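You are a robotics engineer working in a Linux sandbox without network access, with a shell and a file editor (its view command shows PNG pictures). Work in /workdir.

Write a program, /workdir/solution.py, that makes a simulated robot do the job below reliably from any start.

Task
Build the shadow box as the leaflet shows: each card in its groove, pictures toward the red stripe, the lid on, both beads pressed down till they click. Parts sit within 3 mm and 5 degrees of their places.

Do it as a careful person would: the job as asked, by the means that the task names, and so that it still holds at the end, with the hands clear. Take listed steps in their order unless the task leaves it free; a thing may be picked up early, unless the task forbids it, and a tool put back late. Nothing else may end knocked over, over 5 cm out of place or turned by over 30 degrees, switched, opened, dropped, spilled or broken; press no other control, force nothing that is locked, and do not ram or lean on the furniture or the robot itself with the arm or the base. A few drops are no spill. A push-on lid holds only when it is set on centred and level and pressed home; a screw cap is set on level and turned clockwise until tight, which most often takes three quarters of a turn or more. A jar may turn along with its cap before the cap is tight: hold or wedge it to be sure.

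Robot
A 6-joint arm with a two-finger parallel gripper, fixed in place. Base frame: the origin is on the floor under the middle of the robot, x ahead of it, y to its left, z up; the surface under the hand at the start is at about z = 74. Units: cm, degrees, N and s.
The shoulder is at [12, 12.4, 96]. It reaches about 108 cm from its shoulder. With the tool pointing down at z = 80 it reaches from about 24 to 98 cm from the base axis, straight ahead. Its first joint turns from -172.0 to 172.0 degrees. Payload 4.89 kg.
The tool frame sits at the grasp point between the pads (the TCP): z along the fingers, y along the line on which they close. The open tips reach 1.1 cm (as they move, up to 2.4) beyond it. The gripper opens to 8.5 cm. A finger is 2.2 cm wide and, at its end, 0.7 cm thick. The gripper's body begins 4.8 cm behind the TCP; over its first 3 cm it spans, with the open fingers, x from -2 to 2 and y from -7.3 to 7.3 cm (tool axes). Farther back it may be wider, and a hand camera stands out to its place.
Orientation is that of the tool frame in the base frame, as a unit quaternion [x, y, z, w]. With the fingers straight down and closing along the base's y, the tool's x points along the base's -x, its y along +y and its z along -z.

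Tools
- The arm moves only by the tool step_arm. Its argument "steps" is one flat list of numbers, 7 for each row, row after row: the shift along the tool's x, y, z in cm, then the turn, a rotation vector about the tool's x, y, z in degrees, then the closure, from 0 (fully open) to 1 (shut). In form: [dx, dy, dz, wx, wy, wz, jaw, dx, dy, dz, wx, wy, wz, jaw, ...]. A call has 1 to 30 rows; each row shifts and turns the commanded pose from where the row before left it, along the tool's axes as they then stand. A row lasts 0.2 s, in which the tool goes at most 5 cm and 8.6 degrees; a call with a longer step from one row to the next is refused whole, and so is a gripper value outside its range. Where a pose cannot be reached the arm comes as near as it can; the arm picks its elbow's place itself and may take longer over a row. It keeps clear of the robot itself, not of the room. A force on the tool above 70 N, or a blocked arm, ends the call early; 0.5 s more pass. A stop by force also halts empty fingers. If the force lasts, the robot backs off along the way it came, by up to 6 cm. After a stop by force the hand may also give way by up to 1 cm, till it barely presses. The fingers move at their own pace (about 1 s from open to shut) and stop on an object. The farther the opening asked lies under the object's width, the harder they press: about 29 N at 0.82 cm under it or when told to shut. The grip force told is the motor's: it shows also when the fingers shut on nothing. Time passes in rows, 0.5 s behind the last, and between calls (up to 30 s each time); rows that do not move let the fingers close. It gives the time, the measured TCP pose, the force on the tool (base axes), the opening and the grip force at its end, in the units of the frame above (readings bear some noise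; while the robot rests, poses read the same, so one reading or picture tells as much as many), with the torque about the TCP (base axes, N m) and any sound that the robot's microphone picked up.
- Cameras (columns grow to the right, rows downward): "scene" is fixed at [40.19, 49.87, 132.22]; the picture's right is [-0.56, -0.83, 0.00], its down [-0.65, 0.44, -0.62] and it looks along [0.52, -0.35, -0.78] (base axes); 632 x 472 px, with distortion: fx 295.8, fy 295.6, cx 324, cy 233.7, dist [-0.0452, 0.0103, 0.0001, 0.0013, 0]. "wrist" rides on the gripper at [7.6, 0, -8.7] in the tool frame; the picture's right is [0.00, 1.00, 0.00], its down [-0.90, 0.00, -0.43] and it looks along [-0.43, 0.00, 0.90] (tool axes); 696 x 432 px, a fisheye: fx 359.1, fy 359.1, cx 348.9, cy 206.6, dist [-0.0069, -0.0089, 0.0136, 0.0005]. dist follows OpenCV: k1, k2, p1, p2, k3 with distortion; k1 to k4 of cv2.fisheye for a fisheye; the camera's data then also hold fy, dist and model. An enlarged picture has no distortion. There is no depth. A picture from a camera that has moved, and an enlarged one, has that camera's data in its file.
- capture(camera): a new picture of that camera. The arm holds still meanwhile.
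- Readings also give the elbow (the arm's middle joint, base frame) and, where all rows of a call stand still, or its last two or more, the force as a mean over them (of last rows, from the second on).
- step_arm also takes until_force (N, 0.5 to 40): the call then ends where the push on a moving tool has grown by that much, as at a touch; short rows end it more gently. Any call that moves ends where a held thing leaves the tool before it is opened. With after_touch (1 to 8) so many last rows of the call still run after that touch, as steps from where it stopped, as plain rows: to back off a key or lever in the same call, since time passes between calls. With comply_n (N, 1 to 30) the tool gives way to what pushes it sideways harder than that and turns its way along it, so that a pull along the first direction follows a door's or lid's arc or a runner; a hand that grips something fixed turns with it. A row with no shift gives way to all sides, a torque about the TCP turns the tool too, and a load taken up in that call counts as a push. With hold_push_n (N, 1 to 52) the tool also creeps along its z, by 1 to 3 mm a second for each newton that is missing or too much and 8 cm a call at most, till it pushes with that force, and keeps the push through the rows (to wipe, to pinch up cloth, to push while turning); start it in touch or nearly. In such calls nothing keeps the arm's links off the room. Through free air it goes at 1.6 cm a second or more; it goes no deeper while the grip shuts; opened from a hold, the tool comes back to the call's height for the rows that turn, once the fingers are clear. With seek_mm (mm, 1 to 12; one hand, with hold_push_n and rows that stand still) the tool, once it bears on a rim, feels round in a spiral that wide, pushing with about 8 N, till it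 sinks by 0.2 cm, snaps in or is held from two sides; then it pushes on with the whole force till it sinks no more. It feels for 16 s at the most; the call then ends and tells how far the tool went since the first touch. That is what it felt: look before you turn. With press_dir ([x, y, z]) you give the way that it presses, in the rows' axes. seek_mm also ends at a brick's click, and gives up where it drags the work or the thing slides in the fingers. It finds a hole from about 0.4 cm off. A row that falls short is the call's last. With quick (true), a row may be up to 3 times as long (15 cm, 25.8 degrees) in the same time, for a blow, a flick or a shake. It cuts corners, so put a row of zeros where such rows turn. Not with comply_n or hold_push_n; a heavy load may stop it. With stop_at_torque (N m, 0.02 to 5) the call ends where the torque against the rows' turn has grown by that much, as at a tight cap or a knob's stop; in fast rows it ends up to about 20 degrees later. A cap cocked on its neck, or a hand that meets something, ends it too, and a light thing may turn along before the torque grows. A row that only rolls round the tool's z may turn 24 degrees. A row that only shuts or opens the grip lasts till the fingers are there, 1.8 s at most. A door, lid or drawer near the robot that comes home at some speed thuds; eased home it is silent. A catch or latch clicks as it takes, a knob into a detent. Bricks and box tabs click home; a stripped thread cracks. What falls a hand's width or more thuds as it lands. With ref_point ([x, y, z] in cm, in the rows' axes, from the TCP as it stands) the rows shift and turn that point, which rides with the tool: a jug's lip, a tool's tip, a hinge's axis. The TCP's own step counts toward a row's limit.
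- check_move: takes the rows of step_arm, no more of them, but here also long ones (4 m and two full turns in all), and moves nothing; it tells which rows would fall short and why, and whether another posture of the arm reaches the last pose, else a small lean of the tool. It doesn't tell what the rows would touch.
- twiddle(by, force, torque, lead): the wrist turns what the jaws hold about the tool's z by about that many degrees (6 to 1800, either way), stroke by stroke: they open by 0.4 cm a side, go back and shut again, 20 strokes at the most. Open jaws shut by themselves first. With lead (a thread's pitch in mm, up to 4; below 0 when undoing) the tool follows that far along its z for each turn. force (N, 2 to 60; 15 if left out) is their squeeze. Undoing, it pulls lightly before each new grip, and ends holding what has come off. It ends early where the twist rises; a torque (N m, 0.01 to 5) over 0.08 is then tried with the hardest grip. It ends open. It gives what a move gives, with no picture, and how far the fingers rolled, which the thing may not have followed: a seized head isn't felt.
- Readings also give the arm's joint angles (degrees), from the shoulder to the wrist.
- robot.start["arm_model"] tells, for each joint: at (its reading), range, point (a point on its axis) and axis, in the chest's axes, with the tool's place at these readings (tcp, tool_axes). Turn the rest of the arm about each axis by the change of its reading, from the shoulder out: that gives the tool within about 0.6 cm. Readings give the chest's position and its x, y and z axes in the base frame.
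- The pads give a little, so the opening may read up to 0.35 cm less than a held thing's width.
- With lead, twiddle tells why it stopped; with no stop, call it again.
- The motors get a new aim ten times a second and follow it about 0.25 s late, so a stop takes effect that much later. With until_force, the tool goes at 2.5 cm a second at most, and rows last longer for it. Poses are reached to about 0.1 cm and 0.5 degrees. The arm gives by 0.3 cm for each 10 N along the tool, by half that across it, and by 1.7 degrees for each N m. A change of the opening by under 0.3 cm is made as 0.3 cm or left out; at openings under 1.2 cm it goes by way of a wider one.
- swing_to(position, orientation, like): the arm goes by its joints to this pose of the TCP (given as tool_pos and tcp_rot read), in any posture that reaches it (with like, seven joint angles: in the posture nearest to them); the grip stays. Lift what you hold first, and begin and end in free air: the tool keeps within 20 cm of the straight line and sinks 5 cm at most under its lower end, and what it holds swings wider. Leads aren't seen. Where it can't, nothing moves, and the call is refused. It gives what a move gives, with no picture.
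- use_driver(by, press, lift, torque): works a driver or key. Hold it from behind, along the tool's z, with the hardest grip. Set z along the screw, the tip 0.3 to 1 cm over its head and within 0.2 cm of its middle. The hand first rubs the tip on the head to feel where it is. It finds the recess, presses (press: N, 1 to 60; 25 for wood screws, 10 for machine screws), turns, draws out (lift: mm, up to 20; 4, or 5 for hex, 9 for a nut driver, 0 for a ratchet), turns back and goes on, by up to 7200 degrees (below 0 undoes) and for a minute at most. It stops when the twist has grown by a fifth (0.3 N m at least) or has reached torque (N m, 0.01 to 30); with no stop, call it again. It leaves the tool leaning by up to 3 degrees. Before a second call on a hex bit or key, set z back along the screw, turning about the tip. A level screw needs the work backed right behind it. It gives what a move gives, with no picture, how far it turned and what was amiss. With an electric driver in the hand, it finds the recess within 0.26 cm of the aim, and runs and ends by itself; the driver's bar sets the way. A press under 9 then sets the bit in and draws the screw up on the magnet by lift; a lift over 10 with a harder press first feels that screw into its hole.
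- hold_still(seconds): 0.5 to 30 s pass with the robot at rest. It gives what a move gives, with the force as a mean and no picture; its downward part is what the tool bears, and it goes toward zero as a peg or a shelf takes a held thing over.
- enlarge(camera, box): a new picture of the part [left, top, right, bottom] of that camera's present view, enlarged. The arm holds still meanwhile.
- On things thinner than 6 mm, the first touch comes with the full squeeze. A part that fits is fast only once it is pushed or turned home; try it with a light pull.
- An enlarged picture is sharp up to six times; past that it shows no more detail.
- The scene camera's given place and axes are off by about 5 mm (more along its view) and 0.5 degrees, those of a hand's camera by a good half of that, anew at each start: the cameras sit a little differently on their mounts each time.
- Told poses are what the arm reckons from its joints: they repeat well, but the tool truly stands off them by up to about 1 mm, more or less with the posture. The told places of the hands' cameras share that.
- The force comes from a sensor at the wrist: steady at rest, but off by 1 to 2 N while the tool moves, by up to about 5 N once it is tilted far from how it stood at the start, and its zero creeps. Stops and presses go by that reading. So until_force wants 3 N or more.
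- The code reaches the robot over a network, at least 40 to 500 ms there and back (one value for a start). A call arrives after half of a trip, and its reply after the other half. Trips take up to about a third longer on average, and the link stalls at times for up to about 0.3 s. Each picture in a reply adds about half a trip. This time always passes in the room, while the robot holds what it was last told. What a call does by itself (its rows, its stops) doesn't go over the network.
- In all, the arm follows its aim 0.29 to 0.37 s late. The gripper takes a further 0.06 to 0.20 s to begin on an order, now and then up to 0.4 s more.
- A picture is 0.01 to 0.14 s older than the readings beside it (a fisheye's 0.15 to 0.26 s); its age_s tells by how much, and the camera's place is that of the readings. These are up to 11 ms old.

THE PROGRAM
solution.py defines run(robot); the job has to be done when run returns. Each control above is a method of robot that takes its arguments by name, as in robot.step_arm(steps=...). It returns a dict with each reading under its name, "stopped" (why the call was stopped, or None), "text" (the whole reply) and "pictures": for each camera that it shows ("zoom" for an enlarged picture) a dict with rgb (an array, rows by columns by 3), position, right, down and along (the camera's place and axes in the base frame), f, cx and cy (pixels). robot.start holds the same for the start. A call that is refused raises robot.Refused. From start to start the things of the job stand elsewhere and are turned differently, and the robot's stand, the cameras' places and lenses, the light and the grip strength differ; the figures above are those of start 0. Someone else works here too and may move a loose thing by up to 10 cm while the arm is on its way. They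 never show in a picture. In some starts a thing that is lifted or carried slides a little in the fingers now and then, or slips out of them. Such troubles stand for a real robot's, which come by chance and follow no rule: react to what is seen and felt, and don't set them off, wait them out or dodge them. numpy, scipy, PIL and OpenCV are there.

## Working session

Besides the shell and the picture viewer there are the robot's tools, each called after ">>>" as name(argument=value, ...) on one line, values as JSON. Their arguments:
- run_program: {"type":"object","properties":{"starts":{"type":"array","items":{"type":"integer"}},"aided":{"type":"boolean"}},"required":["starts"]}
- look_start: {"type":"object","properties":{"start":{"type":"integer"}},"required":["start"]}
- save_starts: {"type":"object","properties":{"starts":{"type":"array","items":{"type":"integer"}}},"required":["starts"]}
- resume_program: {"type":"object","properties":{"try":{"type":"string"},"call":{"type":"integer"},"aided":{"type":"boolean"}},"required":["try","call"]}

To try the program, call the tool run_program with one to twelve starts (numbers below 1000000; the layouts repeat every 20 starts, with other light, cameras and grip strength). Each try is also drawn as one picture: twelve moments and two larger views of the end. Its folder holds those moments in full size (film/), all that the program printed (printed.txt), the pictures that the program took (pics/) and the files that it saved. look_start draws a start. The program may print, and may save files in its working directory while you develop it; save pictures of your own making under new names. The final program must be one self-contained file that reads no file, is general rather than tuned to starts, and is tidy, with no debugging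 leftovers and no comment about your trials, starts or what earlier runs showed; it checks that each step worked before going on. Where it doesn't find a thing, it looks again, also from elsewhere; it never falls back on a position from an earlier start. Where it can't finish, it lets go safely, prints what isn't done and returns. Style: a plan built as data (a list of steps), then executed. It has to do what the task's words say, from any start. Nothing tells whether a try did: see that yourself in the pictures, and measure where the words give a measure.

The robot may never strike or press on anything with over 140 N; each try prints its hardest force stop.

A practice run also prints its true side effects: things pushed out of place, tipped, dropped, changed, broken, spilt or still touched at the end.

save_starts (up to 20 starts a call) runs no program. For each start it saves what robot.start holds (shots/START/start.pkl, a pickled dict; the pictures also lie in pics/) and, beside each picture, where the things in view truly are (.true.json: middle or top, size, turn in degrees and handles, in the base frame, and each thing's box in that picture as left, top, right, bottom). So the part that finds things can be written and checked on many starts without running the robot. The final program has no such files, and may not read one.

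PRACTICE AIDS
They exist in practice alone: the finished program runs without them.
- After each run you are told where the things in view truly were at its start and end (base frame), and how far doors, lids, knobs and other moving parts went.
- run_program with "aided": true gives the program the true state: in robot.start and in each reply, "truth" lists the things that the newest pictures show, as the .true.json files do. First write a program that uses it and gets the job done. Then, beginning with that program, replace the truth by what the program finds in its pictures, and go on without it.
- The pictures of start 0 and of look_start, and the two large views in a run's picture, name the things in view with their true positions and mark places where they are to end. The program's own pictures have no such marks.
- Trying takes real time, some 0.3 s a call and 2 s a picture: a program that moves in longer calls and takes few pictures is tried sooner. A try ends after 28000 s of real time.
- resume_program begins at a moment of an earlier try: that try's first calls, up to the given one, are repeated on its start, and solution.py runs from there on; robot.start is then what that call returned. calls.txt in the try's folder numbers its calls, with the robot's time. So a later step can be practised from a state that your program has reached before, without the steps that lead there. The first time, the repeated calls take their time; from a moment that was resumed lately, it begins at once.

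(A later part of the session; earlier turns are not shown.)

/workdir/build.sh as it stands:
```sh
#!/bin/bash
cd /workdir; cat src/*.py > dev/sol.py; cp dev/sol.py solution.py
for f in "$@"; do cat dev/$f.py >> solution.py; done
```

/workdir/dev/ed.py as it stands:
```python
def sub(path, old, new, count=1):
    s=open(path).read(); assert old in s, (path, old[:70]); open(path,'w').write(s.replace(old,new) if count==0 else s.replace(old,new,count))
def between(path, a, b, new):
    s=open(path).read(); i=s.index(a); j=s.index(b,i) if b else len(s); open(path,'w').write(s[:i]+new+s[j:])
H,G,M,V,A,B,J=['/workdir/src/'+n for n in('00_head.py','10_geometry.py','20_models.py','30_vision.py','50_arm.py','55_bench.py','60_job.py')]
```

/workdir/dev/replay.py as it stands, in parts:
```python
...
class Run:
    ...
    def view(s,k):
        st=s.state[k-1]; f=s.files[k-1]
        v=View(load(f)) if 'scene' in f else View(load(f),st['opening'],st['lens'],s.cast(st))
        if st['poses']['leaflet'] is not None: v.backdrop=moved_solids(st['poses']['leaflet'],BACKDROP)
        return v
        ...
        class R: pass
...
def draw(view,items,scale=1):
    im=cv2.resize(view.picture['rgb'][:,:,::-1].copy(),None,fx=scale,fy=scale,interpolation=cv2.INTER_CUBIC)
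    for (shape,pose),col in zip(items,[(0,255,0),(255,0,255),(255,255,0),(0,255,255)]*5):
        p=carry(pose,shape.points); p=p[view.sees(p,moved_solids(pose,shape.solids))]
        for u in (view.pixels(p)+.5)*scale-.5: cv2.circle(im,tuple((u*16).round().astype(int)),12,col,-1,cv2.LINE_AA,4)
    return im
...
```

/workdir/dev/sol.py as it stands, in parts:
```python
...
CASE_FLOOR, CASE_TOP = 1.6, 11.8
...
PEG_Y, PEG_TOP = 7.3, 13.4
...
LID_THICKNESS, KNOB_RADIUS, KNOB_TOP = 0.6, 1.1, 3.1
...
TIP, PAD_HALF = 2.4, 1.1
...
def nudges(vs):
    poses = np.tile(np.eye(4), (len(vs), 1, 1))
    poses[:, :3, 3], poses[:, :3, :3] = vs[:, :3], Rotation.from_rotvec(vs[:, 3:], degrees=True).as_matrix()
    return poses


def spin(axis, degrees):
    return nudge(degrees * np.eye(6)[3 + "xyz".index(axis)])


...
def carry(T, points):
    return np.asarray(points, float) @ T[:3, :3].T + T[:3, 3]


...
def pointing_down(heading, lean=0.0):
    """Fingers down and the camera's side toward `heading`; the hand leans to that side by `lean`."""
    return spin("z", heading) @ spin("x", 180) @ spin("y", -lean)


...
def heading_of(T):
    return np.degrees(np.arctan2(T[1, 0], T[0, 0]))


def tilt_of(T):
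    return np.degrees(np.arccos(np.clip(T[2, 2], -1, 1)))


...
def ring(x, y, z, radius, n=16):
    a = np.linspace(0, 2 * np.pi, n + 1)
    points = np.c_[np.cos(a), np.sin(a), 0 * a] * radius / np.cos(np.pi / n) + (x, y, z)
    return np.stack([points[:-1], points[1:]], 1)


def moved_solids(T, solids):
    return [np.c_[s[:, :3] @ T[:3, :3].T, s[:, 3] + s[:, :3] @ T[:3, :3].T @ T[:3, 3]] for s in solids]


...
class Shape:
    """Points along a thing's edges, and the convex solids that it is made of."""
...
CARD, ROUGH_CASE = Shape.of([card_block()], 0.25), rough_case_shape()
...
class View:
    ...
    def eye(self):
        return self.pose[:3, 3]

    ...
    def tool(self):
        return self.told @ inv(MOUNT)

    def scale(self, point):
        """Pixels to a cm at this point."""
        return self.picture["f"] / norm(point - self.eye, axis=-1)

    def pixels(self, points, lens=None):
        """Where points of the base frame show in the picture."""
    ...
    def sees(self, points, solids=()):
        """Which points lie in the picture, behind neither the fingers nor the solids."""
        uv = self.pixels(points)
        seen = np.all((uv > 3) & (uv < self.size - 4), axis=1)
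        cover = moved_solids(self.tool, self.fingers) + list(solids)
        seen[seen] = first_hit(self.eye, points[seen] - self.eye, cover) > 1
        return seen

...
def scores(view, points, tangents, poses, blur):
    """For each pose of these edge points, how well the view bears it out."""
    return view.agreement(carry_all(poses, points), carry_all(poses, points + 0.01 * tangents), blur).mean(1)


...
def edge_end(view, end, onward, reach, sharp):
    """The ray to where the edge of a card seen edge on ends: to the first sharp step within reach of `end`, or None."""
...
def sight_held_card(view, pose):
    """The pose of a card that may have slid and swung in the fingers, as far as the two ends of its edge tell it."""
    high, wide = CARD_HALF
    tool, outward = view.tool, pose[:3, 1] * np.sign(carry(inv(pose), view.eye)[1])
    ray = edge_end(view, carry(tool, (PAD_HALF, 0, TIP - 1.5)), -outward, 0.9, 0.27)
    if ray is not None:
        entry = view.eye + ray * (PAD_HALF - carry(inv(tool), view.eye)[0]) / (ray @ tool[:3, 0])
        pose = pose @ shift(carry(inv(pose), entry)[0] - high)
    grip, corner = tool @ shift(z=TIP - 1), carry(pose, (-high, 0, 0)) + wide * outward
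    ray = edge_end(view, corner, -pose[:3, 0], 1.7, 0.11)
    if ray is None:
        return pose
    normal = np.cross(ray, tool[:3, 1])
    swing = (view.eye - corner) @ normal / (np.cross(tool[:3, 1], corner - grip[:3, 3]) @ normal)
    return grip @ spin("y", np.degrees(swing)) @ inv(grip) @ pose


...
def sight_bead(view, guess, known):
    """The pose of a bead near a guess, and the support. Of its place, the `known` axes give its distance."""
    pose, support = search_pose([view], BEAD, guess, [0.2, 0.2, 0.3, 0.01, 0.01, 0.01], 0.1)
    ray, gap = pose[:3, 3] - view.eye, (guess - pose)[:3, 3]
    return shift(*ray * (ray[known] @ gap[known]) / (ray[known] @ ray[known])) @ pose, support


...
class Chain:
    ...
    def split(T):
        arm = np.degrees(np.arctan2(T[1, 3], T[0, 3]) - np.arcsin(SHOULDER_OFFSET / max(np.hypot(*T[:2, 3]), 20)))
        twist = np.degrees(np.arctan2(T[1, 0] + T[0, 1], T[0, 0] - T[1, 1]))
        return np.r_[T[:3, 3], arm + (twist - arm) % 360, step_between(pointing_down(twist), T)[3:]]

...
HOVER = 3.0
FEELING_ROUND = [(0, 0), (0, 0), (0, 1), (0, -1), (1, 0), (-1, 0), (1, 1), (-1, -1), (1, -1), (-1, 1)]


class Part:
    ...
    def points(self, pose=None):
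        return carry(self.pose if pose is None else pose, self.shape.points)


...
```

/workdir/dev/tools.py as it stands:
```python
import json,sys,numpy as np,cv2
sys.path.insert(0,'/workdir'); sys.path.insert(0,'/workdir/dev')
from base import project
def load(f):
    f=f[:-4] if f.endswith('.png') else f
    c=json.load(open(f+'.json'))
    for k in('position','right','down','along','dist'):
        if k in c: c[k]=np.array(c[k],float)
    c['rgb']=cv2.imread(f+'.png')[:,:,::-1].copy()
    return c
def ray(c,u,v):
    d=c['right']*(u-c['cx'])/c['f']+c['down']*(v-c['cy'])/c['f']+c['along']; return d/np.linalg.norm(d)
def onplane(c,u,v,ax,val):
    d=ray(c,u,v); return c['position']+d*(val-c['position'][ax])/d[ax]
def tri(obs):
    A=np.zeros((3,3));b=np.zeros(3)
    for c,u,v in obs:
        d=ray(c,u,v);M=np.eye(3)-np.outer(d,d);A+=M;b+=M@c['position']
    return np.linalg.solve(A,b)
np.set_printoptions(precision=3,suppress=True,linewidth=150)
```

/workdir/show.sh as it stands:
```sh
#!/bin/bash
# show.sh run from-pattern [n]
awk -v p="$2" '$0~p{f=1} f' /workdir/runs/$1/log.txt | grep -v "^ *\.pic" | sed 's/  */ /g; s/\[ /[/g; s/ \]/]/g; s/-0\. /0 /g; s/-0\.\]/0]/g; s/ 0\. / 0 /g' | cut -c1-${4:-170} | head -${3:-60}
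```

```bash
cd /workdir && ./show.sh 028_start33 ">take second bead .call 431" 400 150 | grep -v "LEAFLET\|BOARD_WITH\|~fit_bead\|row 4:" | head -64; grep "BOARD_WITH\|calibrate" runs/028_start33/log.txt | sed 's/  */ /g' | cut -c1-150
```

```text
 >take second bead [call 431 t=806.4]
 ~sight_bead d(tool) [-0.06 0 0 0.01 -0.01 -0.01] (<[-1.33 -31.37 0.98] r[0. 0 45.3]>, 0.86)
 =truth red end bead [-0.31 -7.31 17.52] -57.00 0 in tool [0.17 -0.02 1.61]
 ~fit_pose CLOSED_CASE (<[-0.02 0.04 0] r[0 0 -0.7]>, 0.61) d [0.08 -0.05 0 0 0 -0.08]
 ~sight_bead d(tool) [0. -0.02 0.22 0.03 0 0.01] (<[-0.18 -7.32 17.19] r[-0.3 -0.3 179.1]>, 0.78)
 #453 stopped in row 29 touch [0.9 -0.3 0.1] w 1.92 <[-0.1 -7.26 14.08] r[-0.1 -0.2 179.6]>
 =truth red end bead [-0.24 -7.24 17.72] -57.00 1 in tool [0.16 -0.05 1.58]
 ~fit_pose CLOSED_CASE (<[-0.04 0.03 0] r[0 0 -0.7]>, 0.61) d [-0.02 0 0 0 0 0.]
 =truth red end bead [0.05 7.4 13.42] 62.00 0
 ~sight_bead d(tool) [0. -0.02 0.05 0 0 -0.01] (<[-0.16 -7.26 17.31] r[0.2 0.3 179.1]>, 0.80)
 #465 stopped in row 30 touch [0.3 -1.4 1.3] w 1.92 <[-0.11 -7.22 14.01] r[-0.1 -0.2 179.6]>
 ~fit_pose CLOSED_CASE (<[-0.05 0.03 0] r[0 0 -0.7]>, 0.61) d [-0.01 0 0 0 0 -0.01]
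 ~sight_bead d(tool) [0 0.03 -0.11 0.02 0 0.] (<[-0.17 -7.22 17.57] r[-0.1 -0.2 179.1]>, 0.86)
 #477 stopped in row 30 touch [0.2 -1.1 0.7] w 1.92 <[-0.06 -7.12 14.14] r[-0.1 -0.2 179.1]>
 ~fit_pose CLOSED_CASE (<[-0.06 0.06 0] r[0 0 -0.7]>, 0.66) d [-0.01 0.02 0 0 0 0.01]
 ~sight_bead d(tool) [0. 0.01 -0.04 0 0 0.01] (<[-0.1 -7.28 17.44] r[0.2 0.4 179.6]>, 0.78)
 #489 stopped in row 28 touch [0.4 -1.8 0.7] w 1.92 <[-0.11 -7.4 14.18] r[-0.3 -0.2 179.1]>
 ~fit_pose CLOSED_CASE (<[-0.06 0.06 0] r[0 0 -0.7]>, 0.67) d [0. 0 0 0 0 0.01]
 ~sight_bead d(tool) [0 -0.01 0.12 0.02 -0.01 0.02] (<[-0.12 -7.29 17.31] r[0.4 0.5 179.6]>, 0.72)
 #501 stopped in row 30 touch [0.1 -1.1 -0.1] w 1.92 <[-0.07 -7.28 14.06] r[-0.3 -0.2 179.1]>
 ~fit_pose CLOSED_CASE (<[-0.02 0.04 0] r[0 0 -0.7]>, 0.66) d [0.03 -0.02 0 0 0 -0.02]
 ~sight_bead d(tool) [0 0.01 -0.04 0.01 0 0] (<[-0.09 -7.27 17.53] r[-0.3 -0.2 179.1]>, 0.86)
 #513 stopped in row 29 touch [1.3 -0.9 1.] w 1.92 <[-0.25 -7.22 14.12] r[0.4 0.5 179.6]>
 ~fit_pose CLOSED_CASE (<[-0.04 0.04 0] r[0 0 -0.7]>, 0.59) d [-0.01 -0.01 0 0 0 0.03]
 ~sight_bead d(tool) [0 0 -0.02 -0.01 0.02 0.01] (<[-0.05 -7.28 17.34] r[-0.1 -0.1 179.]>, 0.86)
 #525 stopped in row 29 touch [-0.7 -1.4 1.1] w 1.92 <[0.09 -7.19 13.94] r[-0.1 -0.1 179.6]>
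 #526 stopped in row 5: touch [-0.4 -2. -0.7] w 1.92 <[0.06 -7.18 13.92] r[-0.1 -0.1 179.6]>
 ~fit_pose CLOSED_CASE (<[-0.04 0.05 0] r[0 0 -0.8]>, 0.63) d [0. 0.01 0 0 0 -0.12]
 ~sight_bead d(tool) [0 0.01 -0.09 -0.03 0.01 0] (<[-0.02 -7.21 17.5] r[-0.1 -0.2 179.6]>, 0.86)
 #537 stopped in row 28 touch [0.4 -1. 0.2] w 1.92 <[-0.32 -7.38 14.22] r[0.4 0.4 179.1]>
 ~fit_pose CLOSED_CASE (<[-0.03 0.05 0] r[0 0 -0.8]>, 0.58) d [0. 0 0 0 0 0.01]
 ~sight_bead d(tool) [0. -0.02 0.17 0.02 -0.01 -0.01] (<[-0.09 -7.33 17.25] r[-0.1 -0.2 179.1]>, 0.72)
 #549 stopped in row 29 touch [0.3 -1. 1.2] w 1.92 <[-0.05 -7.35 14.01] r[-0.1 -0.2 179.1]>
 =truth red end bead [-0.24 -7.24 17.82] -55.00 0 in tool [0.17 -0.01 1.61]
 ~fit_pose CLOSED_CASE (<[-0.04 0.05 0] r[0 0 -0.8]>, 0.62) d [-0.01 0 0 0 0 -0.01]
 ~sight_bead d(tool) [0 0.01 -0.08 -0.01 0 0.] (<[-0.13 -7.27 17.54] r[-0.1 -0.2 179.6]>, 0.78)
 #561 stopped in row 28 touch [0.4 -1.3 1.2] w 1.92 <[-0.29 -7.17 14.11] r[-0.3 -0.2 179.1]>
 !!TROUBLE it doesn't go into its place [call 563] line 1260
>set_down [call 564 t=1003.9]
 #570 stopped in row 21 touch [0.5 -1.2 0.9] w 1.92 <[-1.26 -31.35 0.76] r[0.3 0.4 45.]>
>press_bead_on second bead -1 [call 572 t=1020.3]
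 =truth red end bead [-1.04 -31.22 1.02] 170.00 0
 <spot_bead True <[-1.15 -31.26 0.99] r[0 0 45.3]> 11s
 <choose_grasp (G[0. 0 1.7]z[0. 0 -1.]x[1. 0 0.], <[-0.14 -7.25 13.4] r[0 0 179.2]>)
 >take second bead [call 582 t=1039.1]
 ~sight_bead d(tool) [-0.07 -0.02 0 0. 0 0.01] (<[-1.21 -31.29 0.99] r[0. 0 45.3]>, 0.84)
 =truth red end bead [-0.31 -7.31 17.42] -55.00 0 in tool [0.12 -0.02 1.63]
 ~fit_pose CLOSED_CASE (<[-0.03 0.05 0] r[0 0 -0.8]>, 0.63) d [0.01 0.01 0 0 0 0.01]
 =truth red end bead [0.05 7.4 13.42] 62.00 0
 ~sight_bead d(tool) [0. -0.02 0.17 0.03 -0.01 0.02] (<[-0.23 -7.32 17.2] r[0. -0.5 179.1]>, 0.58)
 #604 stopped in row 27 touch [0.1 -1.9 1.3] w 1.92 <[-0.18 -7.26 14.22] r[0.1 0.7 179.1]>
 =truth red end bead [-0.1 -7.24 17.62] -55.00 0 in tool [0.06 -0.04 1.63]
 ~fit_pose CLOSED_CASE (<[-0.05 0.07 0] r[0 0 -0.8]>, 0.61) d [-0.02 0.01 0 0 0 0]
 ~sight_bead d(tool) [0. -0.01 0.04 0.01 -0.01 -0.01] (<[-0.1 -7.23 17.33] r[-0.1 -0.3 179.7]>, 0.80)
 #616 stopped in row 28 touch [0.7 -1.9 1.2] w 1.92 <[-0.2 -7.25 14.13] r[-0.1 -0.3 179.2]>
 ~fit_pose CLOSED_CASE (<[-0.06 0.06 0] r[0 0 -0.8]>, 0.63) d [0 -0.01 0 0 0 0.01]
 ~sight_bead d(tool) [0 0.02 -0.17 0 0.01 0] (<[-0.17 -7.18 17.57] r[-0.1 0.6 179.3]>, 0.78)
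 #628 stopped in row 26 touch [1.2 -1. 0.5] w 1.92 <[-0.2 -7.11 14.3] r[0 -0.3 178.6]>
 ~fit_pose CLOSED_CASE (<[-0.06 0.06 0] r[0 0 -0.8]>, 0.60) d [0 0.01 0 0 0 -0.01]
 ~sight_bead d(tool) [0. -0.01 0.11 -0.01 0 0.01] (<[-0.19 -7.24 17.29] r[-0.1 -0.4 179.2]>, 0.80)
 #640 stopped in row 27 touch [0.3 -1.3 0.4] w 1.92 <[-0.13 -7.39 14.19] r[-0.1 0.6 179.1]>
 ~fit_pose CLOSED_CASE (<[-0.03 0.06 0] r[0 0 -0.8]>, 0.66) d [0.02 -0.01 0 0 0 -0.01]
 ~sight_bead d(tool) [0. -0.01 0.01 0.01 0.02 -0.01] (<[-0.14 -7.24 17.47] r[0.6 0.1 179.7]>, 0.80)
 #653 stopped in row 7: touch [0. -1.7 1.2] w 1.92 <[0.04 -7.23 13.33] r[0 -0.4 179.2]>
 ~calibrate ([ 0.14 0.08 -0.28 -0.11 -0.24 0.28 -0.76], <[-0.01 0.12 0.62] r[-0. -0. -0.4]>, 0.71) 16s
 ~fit_pose BOARD_WITH_STANDS (<[ 0.06 -0.03 0. ] r[-0. 0. -0.]>, 0.69) d [ 0.06 -0.03 0. -0. 0. -0.02] 2s
 ~fit_pose BOARD_WITH_STANDS (<[-0.25 -0.01 -0. ] r[-0. 0. 0.]>, 0.71) d [-0.25 -0.01 -0. -0. 0. 0.05]
 ~fit_pose BOARD_WITH_STANDS (<[ 0.25 0.02 -0. ] r[ 0. 0. -0.]>, 0.76) d [ 0.25 0.02 -0. 0. 0. -0.04]
 ~fit_pose BOARD_WITH_STANDS (<[-0.24 -0.03 -0. ] r[-0. 0. 0.]>, 0.80) d [-0.24 -0.03 -0. -0. 0. 0.05]
 ~fit_pose BOARD_WITH_STANDS (<[ 0.23 0.02 -0. ] r[ 0. 0. -0.]>, 0.79) d [ 0.23 0.02 -0. 0. 0. -0.02]
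```

```bash
cd /workdir && cat > dev/t1.py <<'E'
from replay import *
r=Run('028_start35')
ks=[k for k,s in enumerate(r.state,1) if s['held']==['yellow sunset card']]
print(ks)
ims=[]
for k in (ks[0],ks[8],ks[-1]):
    v=r.view(k); st=r.state[k-1]; P=st['tool']@st['in_hand']
    im=draw(v,[(CARD,P)],2); c=(v.pixels(carry(v.tool,(PAD_HALF,0,TIP-1.5)))*2).astype(int)
    print(c, v.scale(v.tool[:3,3]))
    im=cv2.resize(v.picture['rgb'][:,:,::-1].copy(),None,fx=2,fy=2,interpolation=cv2.INTER_CUBIC)
    cv2.circle(im,tuple(c),3,(255,0,255),-1)
    im=np.pad(im,((300,300),(300,300),(0,0)))[c[1]-100:c[1]+500,c[0]+100:c[0]+500]
    ims.append(im)
cv2.imwrite('/workdir/pics/a.png',np.hstack(ims))
E
PYTHONPATH=dev:$PYTHONPATH python dev/t1.py
```

```text
[16, 17, 18, 19, 20, 21, 22, 23, 24, 25, 26, 37]
[ 337 1019] 46.28076815507149
[ 361 1011] 46.120811583106935
[ 332 1022] 46.325200536172765
```

View /workdir/pics/a.png

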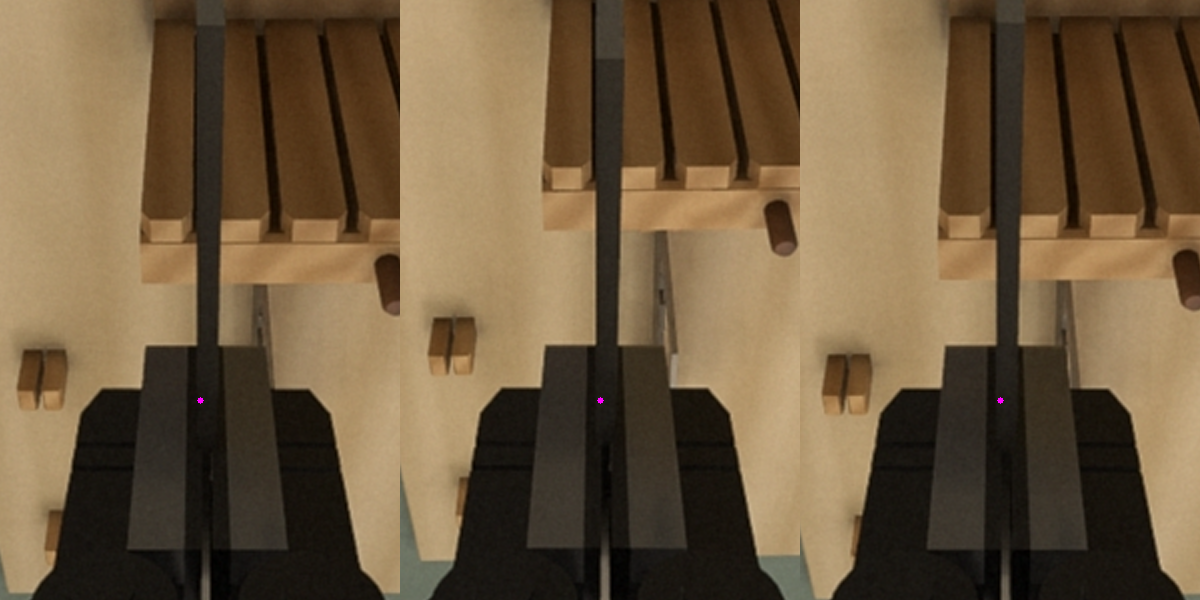

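```bash
cd /workdir && ls dev; for d in runs/02[078]_*; do echo -n "${d#runs/} cards:"; grep sight_held_card $d/log.txt | sed 's/.*\[ *//; s/\]//' | awk '{printf " %s/%s",$1,$6}' | cut -c1-110 | tr -d '\n'; echo -n "  bead goes: "; awk '/>take .* bead/{if(n)printf "%d ",n; n=0} /CLOSED_CASE/&&/~fit_pose/{n++} END{print n}' $d/log.txt; done
```

```text
base.py
dbg.py
drops.py
dropstat.py
dropstat2.py
e1.py
e2.py
e3.py
e4.py
e5.py
ed.py
exp1.py
fit2.pkl
fit2.py
fitcase.py
geofit.py
heldset.py
hist.py
nocards.py
replay.py
sol.py
t1.py
t2.py
t_bead.py
t_bead2.py
t_bh.py
t_blk.py
t_board.py
t_cal.py
t_drop.py
t_held.py
t_leaf.py
t_lid.py
t_prof.py
t_rect.py
t_side.py
t_spot.py
t_spot2.py
t_tint.py
t_tmp.py
t_tmp2.py
t_tmp3.py
t_tmp4.py
tools.py
020_start1 cards: 0./-0.69 0.25/-1.12 0.01/-1.56 0.13/-0.22 0.17/0.23 -0.08/0.07  bead goes: 1 1
020_start10 cards: 0./-0.52 -0.05/0.07 -0.92/0.19 -0.18/1.37 -0./0.93 0.05/0.52 0.17/-0.37  bead goes: 1 1
020_start12 cards: -0.31/1.16 0.19/0.8 0.04/0.07 0.04/0.64 0.09/-0.07 -0.08/0.21 -0.26/1.98  bead goes: 1 1
020_start16 cards: 0.01/-1.16 -0.12/0.53 0.04/-0.08 0./-0.08 0.04/0.08 -0.1/-0.08  bead goes: 1 1
020_start4 cards: -0.01/-0.52 0.01/-0.67 0.03/0.23 0.09/-0.23 -0.22/3.68 -0.01/0.07  bead goes: 2 6
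020_start5 cards: -0.01/1.69 0.14/0.08 0.24/-0.23 0.16/-0.38 0.19/-0.84 0.16/0.23  bead goes: 1 1
020_start7 cards: 0./-0.22 0.08/-0.5 0./0.07 0.06/-0.07 -0./-0.5 0.02/-0.21  bead goes: 2 1
020_start9 cards: -0./0.62 0.09/1.36 0.03/0.07 0.17/0.65 0.24/0.8 0.12/-0.21 0.12/0.07  bead goes: 1 2
027_start20 cards: -0.01/2.04 0.1/1.11 0.08/1.41 -0.02/0.36 0.12/0.22 0.02/-0.22  bead goes: 1 1
027_start21 cards: 0.13/-0.08 0.1/-0.07 0.25/-0.23 0.02/-0.81 0.03/0.82 0.06/-0.52  bead goes: 1 1
027_start22 cards: 0./-0.53 0.08/-0.69 -0.19/2.34 0.11/-0.38 0.41/-0.88 0.02/0.08  bead goes: 1 2
027_start23 cards: -0./0.08 0.08/0.23 0./0.38 0.17/-0.38 0.17/-0.54 0.1/-0.23  bead goes: 5 1
027_start24 cards: 0.13/-0.22 0.22/-0.22 0.12/-0.21 0.13/-0.64 -0.26/0.34 -0.14/0.21  bead goes: 1 1
027_start25 cards: -0./0.07 -0.06/0.22 0.07/0.37 -0.01/0.22 -0.04/0.51 -0.09/-0.5  bead goes: 1 5
027_start26 cards: 0.14/-0.38 0.09/0.08 0.09/0.08 0.09/-0.37 -0.2/2.28 0.07/-0.22  bead goes: 2 1
027_start27 cards: 0./-0.07 0.08/-0.36 0.1/0.22 0.06/-0.22 0.18/-0.52 0.14/0.82  bead goes: 1 1
027_start28 cards: 0.1/1.54 0.13/0.66 0.2/-0.07 0.07/0.22 0.07/0.65 -0.05/-0.07  bead goes: 1 3
027_start29 cards: -0./0.81 0.08/1.29 0.09/-0.22 0.05/-0.07 -0.24/0.07 0.07/-0.22  bead goes: 1 1 1
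028_start30 cards: 0./-0.07 0.21/-0.39 0.08/-0.53 0./-0.22 0.3/0.71 0.12/0.08  bead goes: 5 1
028_start31 cards: 0./-0.69 0.27/-0.86 0.22/-0.7 0.29/-0.39 0.12/-1.14 0.18/-0.23  bead goes: 5 1
028_start32 cards: 0.03/0.97 -1.09/0.19 0.12/-0.67 0.1/-0.22 -0.33/-0.49 0.06/-0.95  bead goes: 3 1
028_start33 cards: 0./-0.67 0.05/-0.22 0.08/0.83 0.01/-0.81 -0./0.37 -0.05/-0.22  bead goes: 1 10 5
028_start34 cards: 0./-0.55 0.04/-0.39 0./-0.23 -0.19/0.23 -0.09/0.23 -0.07/0.7  bead goes: 1 2
028_start35 cards: -1.79/-2.73 0.04/0.51 -0.04/0.62 -0./0.84 0./0.84 -0./0.17 -0./0.17 0./0.06 1.78/2.98 -1.81/-2.45 0./-0.65 0.  bead goes: 2 1
028_start36 cards: 0./-0.22 0.13/0.22 0.06/0.22 0.07/-0.51 0.09/0.22 -0.05/0.07  bead goes: 2 2
028_start37 cards: 0./-0.66 0./-0.07 0.06/-0.07 0.14/-0.22 0./-0.36 -1.83/-0.06 0.02/-0.07  bead goes: 1 1
028_start38 cards: 0.09/-0.37 0.07/-0.52 0.05/0.37 0.03/-0.52 0.09/0.08 0.07/-0.96  bead goes: 5 1
028_start39 cards: -0./0.98 -0.06/0.38 0.15/0.08 -0.1/-0.52 0.06/-0.38 0.1/-0.39  bead goes: 1 1
```

```bash
cd /workdir && cat > dev/t_bias.py <<'E'
from replay import *
import sys
rows=[]
for d in sorted(sum([glob.glob('/workdir/runs/'+p) for p in sys.argv[1:]],[])):
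    S=pickle.load(open(d+'/state.pkl','rb')); prev=None
    for k,s in enumerate(S):
        h=s['held'][0] if s['held'] else None
        if h and 'bead' in h and not S[k-1]['held'] and k+2<len(S) and S[k+1]['held']:
            s1=S[k+1]; tool=s1['tool']; R=tool[:3,:3]
            tb=[t for t in s1['truth'] if 'bead' in t['name']]; P=tool@s1['in_hand']
            if not tb: continue
            t=min(tb,key=lambda t:norm(t['centre']-P[:3,3])); e_hand=np.array(t['centre'])-P[:3,3]
            if norm(e_hand)>1.5: continue
            side=1 if h[0]=='f' else -1
            ends=[t for s2 in S[k+2:] if not s2['held'] for t in s2['truth'] if 'bead' in t['name'] and abs(t['centre'][2]-88.6)<.4]
            home=carry(s1['poses']['case'],(0,side*PEG_Y,13.4))
            ends=[t for t in ends if norm(t['centre']-home)<1][:1]
            if not ends: continue
            e_peg=ends[0]['centre']-home
            pre=S[k-1]; tp=min([t for t in pre['truth'] if 'bead' in t['name']],key=lambda t:norm(t['centre']-pre['poses'][h][:3,3]))
            n=0
            while S[k+n]['held']: n+=1
            hd=np.degrees(np.arctan2(*(s1['kit'][:3,:3].T@R[:,0])[1::-1]))
            Rz=pointing_down(heading_of(tool))[:3,:3]
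            rows.append(np.r_[(Rz.T@e_hand),(Rz.T@e_peg),(Rz.T@(e_hand-e_peg))[:2],n//2,round(hd),tilt_of(tool@spin('x',180)), s1['opening']])
            print(d[-11:],rows[-1])
rows=np.array(rows); print(rows.mean(0),rows.std(0),sep='\n')
E
PYTHONPATH=dev:$PYTHONPATH python dev/t_bias.py '027_*' '028_*'
```

```text
027_start20 [   0.13    0.02    0.02    0.11    0.09   -0.17    0.02   -0.07    1.   -180.     23.9     1.96]
027_start20 [  0.12   0.04  -0.15   0.01   0.06  -0.17   0.11  -0.02   1.   180.     0.26   1.93]
027_start21 [ -0.03  -0.04  -0.03  -0.06  -0.1   -0.12   0.03   0.06   1.   180.     0.26   1.92]
027_start21 [  0.08  -0.03   0.06  -0.05  -0.13  -0.12   0.13   0.09   1.   180.     0.62   1.96]
027_start22 [   0.09   -0.01   -0.19    0.12    0.03   -0.17   -0.04   -0.04    1.   -180.      0.26    1.94]
027_start22 [  0.12   0.02  -0.23   0.08  -0.01  -0.17   0.04   0.03   2.   179.     0.36   1.87]
027_start23 [   0.15    0.     -0.26    0.02   -0.03   -0.18    0.13    0.04    5.   -180.     12.06    1.96]
027_start23 [   0.06   -0.      0.02    0.     -0.04   -0.18    0.06    0.04    1.   -180.      0.36    1.96]
027_start24 [ -0.03   0.02  -0.07  -0.08   0.02  -0.12   0.05  -0.     1.   180.     0.11   1.92]
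027_start24 [ -0.    -0.02  -0.05  -0.03  -0.    -0.12   0.03  -0.01   1.   180.     0.26   1.92]
027_start25 [ -0.08   0.02  -0.07  -0.03   0.01  -0.09  -0.05   0.01   1.   180.     0.26   1.92]
027_start25 [  0.1   -0.07  -0.1   -0.03  -0.    -0.09   0.14  -0.07   5.   180.     0.32   1.96]
027_start26 [   0.08    0.11   -0.03   -0.      0.13   -0.13    0.08   -0.02    2.   -180.      0.34    1.92]
027_start26 [   0.      0.12   -0.05   -0.01    0.13   -0.13    0.02   -0.01    1.   -179.      0.11    1.92]
027_start27 [  0.02  -0.    -0.01   0.04   0.01  -0.14  -0.02  -0.01   1.   180.    11.71   1.88]
027_start27 [  0.05   0.04  -0.16   0.05  -0.    -0.14   0.01   0.05   1.   180.     0.26   1.95]
027_start28 [   0.06    0.02   -0.15    0.02    0.1    -0.19    0.04   -0.08    1.   -179.     12.17    1.92]
027_start28 [  -0.02    0.02   -0.13   -0.03    0.11   -0.19    0.01   -0.09    3.   -179.      0.32    1.92]
027_start29 [   0.02   -0.08   -0.27   -0.02   -0.07   -0.18    0.04   -0.01    1.   -180.      0.34    1.86]
027_start29 [  -0.03   -0.09   -0.07   -0.02   -0.09   -0.18   -0.01   -0.01    1.   -180.     12.08    1.94]
028_start30 [  0.    -0.07  -0.06  -0.09  -0.18  -0.18   0.09   0.12   5.   180.    24.01   1.96]
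028_start30 [  -0.02   -0.09    0.01    0.02   -0.18   -0.18   -0.04    0.08    1.   -180.      0.36    1.92]
028_start31 [   0.14    0.05    0.      0.01    0.1    -0.08    0.13   -0.05    5.   -180.      0.46    1.95]
028_start31 [  0.12   0.07  -0.09   0.11   0.05  -0.08   0.01   0.02   1.   180.     0.11   1.95]
028_start32 [   0.      0.03    0.06    0.03    0.08   -0.16   -0.03   -0.05    3.   -180.      0.32    1.92]
028_start32 [   0.18    0.03    0.04    0.07   -0.05   -0.16    0.11    0.08    1.   -180.     12.18    1.97]
028_start33 [  0.01   0.06  -0.34  -0.07   0.01  -0.12   0.08   0.05   1.   179.     0.47   1.88]
028_start33 [  0.13  -0.01  -0.12  -0.08   0.09  -0.12   0.21  -0.11  10.   179.     0.26   1.92]
028_start33 [  0.07  -0.01  -0.06  -0.1    0.08  -0.13   0.18  -0.09   5.   179.     0.36   1.92]
028_start34 [   0.17   -0.01   -0.07    0.08    0.05   -0.13    0.1    -0.06    1.   -180.     12.4     1.92]
028_start34 [ -0.     0.01  -0.04   0.06   0.05  -0.13  -0.06  -0.03   2.   180.     0.23   1.97]
028_start35 [  0.11   0.13  -0.01   0.15   0.06  -0.14  -0.04   0.07   2.   179.    24.02   1.95]
028_start35 [  0.04   0.09  -0.19   0.04   0.07  -0.14  -0.01   0.02   1.   179.     0.34   1.93]
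028_start36 [ -0.07   0.11  -0.12  -0.08   0.1   -0.18   0.01   0.01   2.   180.     0.23   1.91]
028_start36 [ -0.06   0.05  -0.07  -0.14   0.06  -0.18   0.08  -0.     2.   179.    12.18   1.95]
028_start37 [ -0.01   0.01  -0.03   0.03  -0.11  -0.16  -0.04   0.12   1.   179.     0.11   1.93]
028_start37 [  0.02  -0.08  -0.08  -0.    -0.11  -0.16   0.02   0.03   1.   178.     0.26   1.96]
028_start38 [  0.15  -0.02  -0.06   0.01   0.    -0.15   0.14  -0.02   5.   180.     0.32   1.97]
028_start38 [  0.11  -0.02  -0.04  -0.04  -0.09  -0.15   0.15   0.08   1.   179.    24.13   1.92]
028_start39 [   0.01    0.08   -0.07   -0.12    0.15   -0.11    0.13   -0.07    1.   -180.      0.36    1.96]
028_start39 [  0.05   0.12  -0.06   0.01   0.14  -0.11   0.04  -0.02   1.   180.     0.26   1.93]
[ 0.05  0.01 -0.08  0.    0.01 -0.14  0.05  0.    2.05 39.32  4.63  1.93]
[  0.07   0.06   0.09   0.07   0.09   0.03   0.07   0.06   1.89 175.3    7.74   0.03]
```

```bash
cd /workdir && python - <<'E'
s=open('dev/t_bias.py').read()
s=s.replace("rows.append(np.r_[(Rz.T@e_hand),(Rz.T@e_peg),(Rz.T@(e_hand-e_peg))[:2],n//2,round(hd),tilt_of(tool@spin('x',180)), s1['opening']])",
"""r=Run(d.split('/')[-1]); v=r.view(k+2); seen,sup=sight_bead(v,P,[2]); dx=Rz.T@(seen-P)[:3,3]
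            v1=r.view(k+1); C=s1['poses']['case']; 
            cover=[]; pg=Shape([ring(0,side*PEG_Y,CASE_TOP+LID_THICKNESS,.405)],[],.1)
            rows.append(np.r_[(Rz.T@(e_hand-e_peg))[:2],dx[:2],sup,n//2,e_hand[2],tilt_of(tool@spin('x',180))])""")
s=s.replace("print(d[-11:],rows[-1])","pass")
s+="""
print(rows[np.argsort(rows[:,2])])
ok=np.abs(rows[:,2])<.25
print(np.corrcoef(rows[ok,0],rows[ok,2])[0,1],np.polyfit(rows[ok,2],rows[ok,0],1),np.corrcoef(rows[ok,1],rows[ok,3])[0,1])
"""
open('dev/t_bias2.py','w').write(s)
E
PYTHONPATH=dev:$PYTHONPATH python dev/t_bias2.py '027_*' '028_*'
```

```text
[0.05 0.   0.04 0.   0.82 2.05 0.08 4.63]
[0.07 0.06 0.09 0.02 0.08 1.89 0.09 7.74]
[[-0.01  0.02 -0.13  0.04  0.8   1.    0.19  0.34]
 [ 0.04  0.03 -0.12 -0.02  0.58  2.    0.23  0.36]
 [ 0.13  0.04 -0.12  0.    0.9   5.    0.26 12.06]
 [ 0.04 -0.01 -0.08  0.    0.86  1.    0.27  0.34]
 [ 0.08  0.05 -0.07 -0.01  0.78  1.    0.34  0.47]
 [ 0.01  0.05 -0.05 -0.02  0.8   1.    0.16  0.26]
 [ 0.05 -0.   -0.05  0.02  0.86  1.    0.07  0.11]
 [ 0.01  0.01 -0.05 -0.01  0.86  2.    0.12  0.23]
 [-0.05  0.01 -0.04 -0.02  0.87  1.    0.07  0.26]
 [-0.06 -0.03 -0.03 -0.02  0.87  2.    0.04  0.23]
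 [-0.04  0.12 -0.02  0.04  0.8   1.    0.03  0.11]
 [ 0.02 -0.01 -0.02  0.    0.62  1.    0.05  0.11]
 [ 0.04 -0.02 -0.01 -0.01  0.78  1.    0.06  0.26]
 [ 0.13 -0.07 -0.01 -0.    0.62  1.    0.07  0.36]
 [ 0.02  0.03  0.    0.02  0.8   1.    0.08  0.26]
 [ 0.03  0.06  0.01  0.02  0.86  1.    0.03  0.26]
 [ 0.11 -0.02  0.02 -0.03  0.86  1.    0.15  0.26]
 [ 0.01  0.02  0.02  0.01  0.86  1.    0.09  0.11]
 [ 0.04 -0.08  0.02 -0.01  0.9   1.    0.15 12.17]
 [-0.04 -0.04  0.02 -0.    0.65  1.    0.19  0.26]
 [-0.04  0.08  0.02  0.03  0.87  1.   -0.01  0.36]
 [ 0.14 -0.07  0.03 -0.02  0.8   5.    0.1   0.32]
 [-0.03 -0.05  0.03  0.01  0.74  3.   -0.06  0.32]
 [ 0.13 -0.05  0.05  0.01  0.86  5.   -0.    0.46]
 [ 0.15  0.08  0.05 -0.01  0.89  1.    0.04 24.13]
 [ 0.08 -0.02  0.05  0.01  0.78  2.    0.03  0.34]
 [-0.02 -0.01  0.07 -0.01  0.9   1.    0.01 11.71]
 [ 0.06  0.04  0.08 -0.02  0.88  1.   -0.02  0.36]
 [ 0.13  0.09  0.08  0.01  0.8   1.   -0.06  0.62]
 [ 0.21 -0.11  0.09 -0.01  0.86 10.    0.12  0.26]
 [ 0.03 -0.01  0.1   0.    0.74  1.    0.05  0.26]
 [-0.01 -0.01  0.11  0.01  0.91  1.    0.07 12.08]
 [ 0.08 -0.    0.12 -0.01  0.9   2.    0.07 12.18]
 [ 0.11  0.08  0.12 -0.    0.9   1.   -0.04 12.18]
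 [ 0.01 -0.09  0.12 -0.03  0.89  3.    0.13  0.32]
 [ 0.09  0.12  0.13  0.04  0.9   5.    0.06 24.01]
 [ 0.1  -0.06  0.14 -0.01  0.9   1.    0.07 12.4 ]
 [ 0.18 -0.09  0.15 -0.02  0.72  5.    0.06  0.36]
 [ 0.14 -0.02  0.19 -0.    0.81  5.    0.06  0.32]
 [-0.04  0.07  0.2   0.02  0.82  2.    0.01 24.02]
 [ 0.02 -0.07  0.28 -0.02  0.86  1.   -0.02 23.9 ]]
0.26540909056458856 [0.22 0.04] 0.5407325912861549
```

```bash
cd /workdir && cat dev/heldset.py dev/t_held.py | head -60
```

```text
from replay import *
import os
def samples(pattern):
    for d in sorted(glob.glob('/workdir/runs/'+pattern)):
        if not os.path.exists(d+'/state.pkl'): continue
        R=Run(d.split('/')[-1])
        for k,st in enumerate(R.state,1):
            if st['held'] and 'card' in st['held'][0] and st['truth']:
                t=[t for t in st['truth'] if t['name']==st['held'][0]]
                T=st['tool']@st['in_hand']
                if t and T[2,0]>0.99 and (inv(st['kit'])@T)[2,3]>16 and st['opening']>0.1 and abs(st['in_hand'][0,3])<1.5 and t[0]['tilt']<12:
                    yield R,k,st,t[0]
def true_motion(st,t):
    """slide down, lateral shift of the middle toward the camera, unsigned tilt"""
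    T=st['tool']@st['in_hand']; d=carry(inv(T),t['centre']); s=np.sign(T[:3,1]@st['tool'][:3,0])
    return -d[0],s*d[1],t['tilt']
from heldset import *
import sys
from multiprocessing import Pool
NOM=[inv(card_grasp(None,0,f,l).hold) for f in (0,180) for l in (14,22,30)]
S=[]
for R,k,st,t in samples(sys.argv[1]):
    st=dict(st); N=min(NOM,key=lambda N:norm(step_between(N,st['in_hand'])[3:]))
    if norm(step_between(N,st['in_hand'])[3:])>3: continue
    st['in_hand']=N
    if norm(carry(inv(st['tool']@st['in_hand']),t['centre']))<3: S.append((R,k,st,t))
def f(i):
    R,k,st,t=S[i]; v=R.view(k); T=v.tool@st["in_hand"]; P=sight_held_card(v,T)
    s=np.sign(T[:3,1]@st['tool'][:3,0]); d=step_between(T,P); m=true_motion(st,t)
    return (*m,-d[0],s*d[1],s*d[5],tilt_of(v.tool@spin('x',180)))
rows=np.array(Pool(2).map(f,range(len(S))))
es,el,et=rows[:,3]-rows[:,0],rows[:,4]-rows[:,1],np.abs(rows[:,5])-rows[:,2]
print(len(rows),'slide err',np.percentile(es,[1,5,25,50,75,95,99]),'\nlat err',np.percentile(el,[1,5,25,50,75,95,99]),'\ntilt err',np.percentile(et,[1,5,25,50,75,95,99]))
bad=np.argsort(-(np.abs(es-np.median(es))/2+np.abs(el)+np.abs(et)/8))[:7]
for i in bad: print(S[i][0].dir[-12:],S[i][1],rows[i])
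z=rows[:,2]==0; print('swing where tilt 0',np.percentile(rows[z,5],[1,5,25,50,75,95,99]))
import collections
```

```bash
cd /workdir && sed -i 's/inv(card_grasp(None,0,f,l).hold)/inv(edge_grasp(edge_of(CARD_HALF,0),None,f,l).hold)/' dev/t_held.py && export OMP_NUM_THREADS=1 && PYTHONPATH=dev:$PYTHONPATH python dev/t_held.py '02[0578]_*' && cat > dev/e1.py <<'E'
from ed import *
sub(V,'''    ray = edge_end(view, carry(tool, (PAD_HALF, 0, TIP - 1.5)), -outward, 0.9, 0.27)
''','''    seen = view.sees(carry(pose, CARD.points), moved_solids(pose, CARD.solids))
    beside = pose @ nudges(np.outer(np.linspace(-0.15, 0.15, 21), np.eye(6)[2]))
    aside = (beside[scores(view, CARD.points[seen], CARD.tangents[seen], beside, 0.02).argmax()] - pose)[:3, 3]
    ray = edge_end(view, carry(tool, (PAD_HALF, 0, TIP - 1.5)) + aside, -outward, 0.9, 0.27)
''')
sub(V,'edge_end(view, corner, -pose','edge_end(view, corner + aside, -pose')
sub(B,'''FEELING_ROUND = [(0, 0), (0, 0), (0, 1), (0, -1), (1, 0), (-1, 0), (1, 1), (-1, -1), (1, -1), (-1, 1)]
''','''FEELING_ROUND = [(0, 0), (0, 0), (1, 0), (0, 1), (0, -1), (-1, 0), (1, 1), (1, -1), (-1, -1), (-1, 1),
                 (2, 0), (-2, 0), (0, 2), (0, -2)]
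''')
E
PYTHONPATH=dev:$PYTHONPATH python dev/e1.py && ./build.sh && PYTHONPATH=dev:$PYTHONPATH python dev/t_held.py '02[0578]_*'
```

```text
211 slide err [-0.25 -0.21 -0.1  -0.05  0.01  0.12  1.77] 
lat err [-0.17 -0.11 -0.05  0.    0.06  0.16  0.22] 
tilt err [-2.11 -0.92  0.07  0.22  0.54  1.18  1.8 ]
/028_start35 18 [-0.05 -0.06  4.    1.82 -0.16  1.54 11.83]
/028_start35 16 [-0.01 -0.2   0.    1.79 -0.27  2.61 14.26]
/028_start35 20 [ 0.25  0.01  4.    1.8   0.01 -0.06 13.13]
/028_start35 17 [-0.03 -0.12  3.    1.79 -0.23  2.26 11.38]
/028_start35 19 [ 0.25 -0.09  4.    0.01  0.13 -1.76 12.5 ]
s/020_start9 19 [-0.06 -0.31  0.   -0.09 -0.09  1.36 13.94]
/025_start19 41 [ 0.11 -0.52  7.    0.17 -0.64  8.5  13.84]
swing where tilt 0 [-1.55 -0.89 -0.38 -0.07  0.23  1.13  1.55]
211 slide err [-0.25 -0.21 -0.1  -0.04  0.01  0.09  0.18] 
lat err [-0.16 -0.11 -0.05  0.01  0.06  0.16  0.22] 
tilt err [-2.29 -0.92  0.07  0.23  0.54  1.17  1.56]
/028_start35 19 [ 0.25 -0.09  4.    0.01  0.12 -1.62 12.5 ]
/028_start35 18 [-0.05 -0.06  4.    0.    0.06 -0.78 11.83]
/028_start35 17 [-0.03 -0.12  3.    0.    0.01 -0.07 11.38]
/028_start35 20 [ 0.25  0.01  4.    0.01  0.17 -2.45 13.13]
s/020_start9 19 [-0.06 -0.31  0.   -0.07 -0.11  1.5  13.94]
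/025_start11 53 [-0.15  0.22  0.   -0.15  0.13 -1.87 14.47]
s/020_start5 16 [-0.05  0.2   0.    0.01  0.13 -1.83 14.27]
swing where tilt 0 [-1.55 -0.86 -0.38 -0.07  0.36  1.11  1.52]
```

```bash
cd /workdir; mkdir -p old/v29 && cp src/* old/v29/ && ./build.sh dbg && awk 'length>120' dev/sol.py | wc -l
```

```text
0
```

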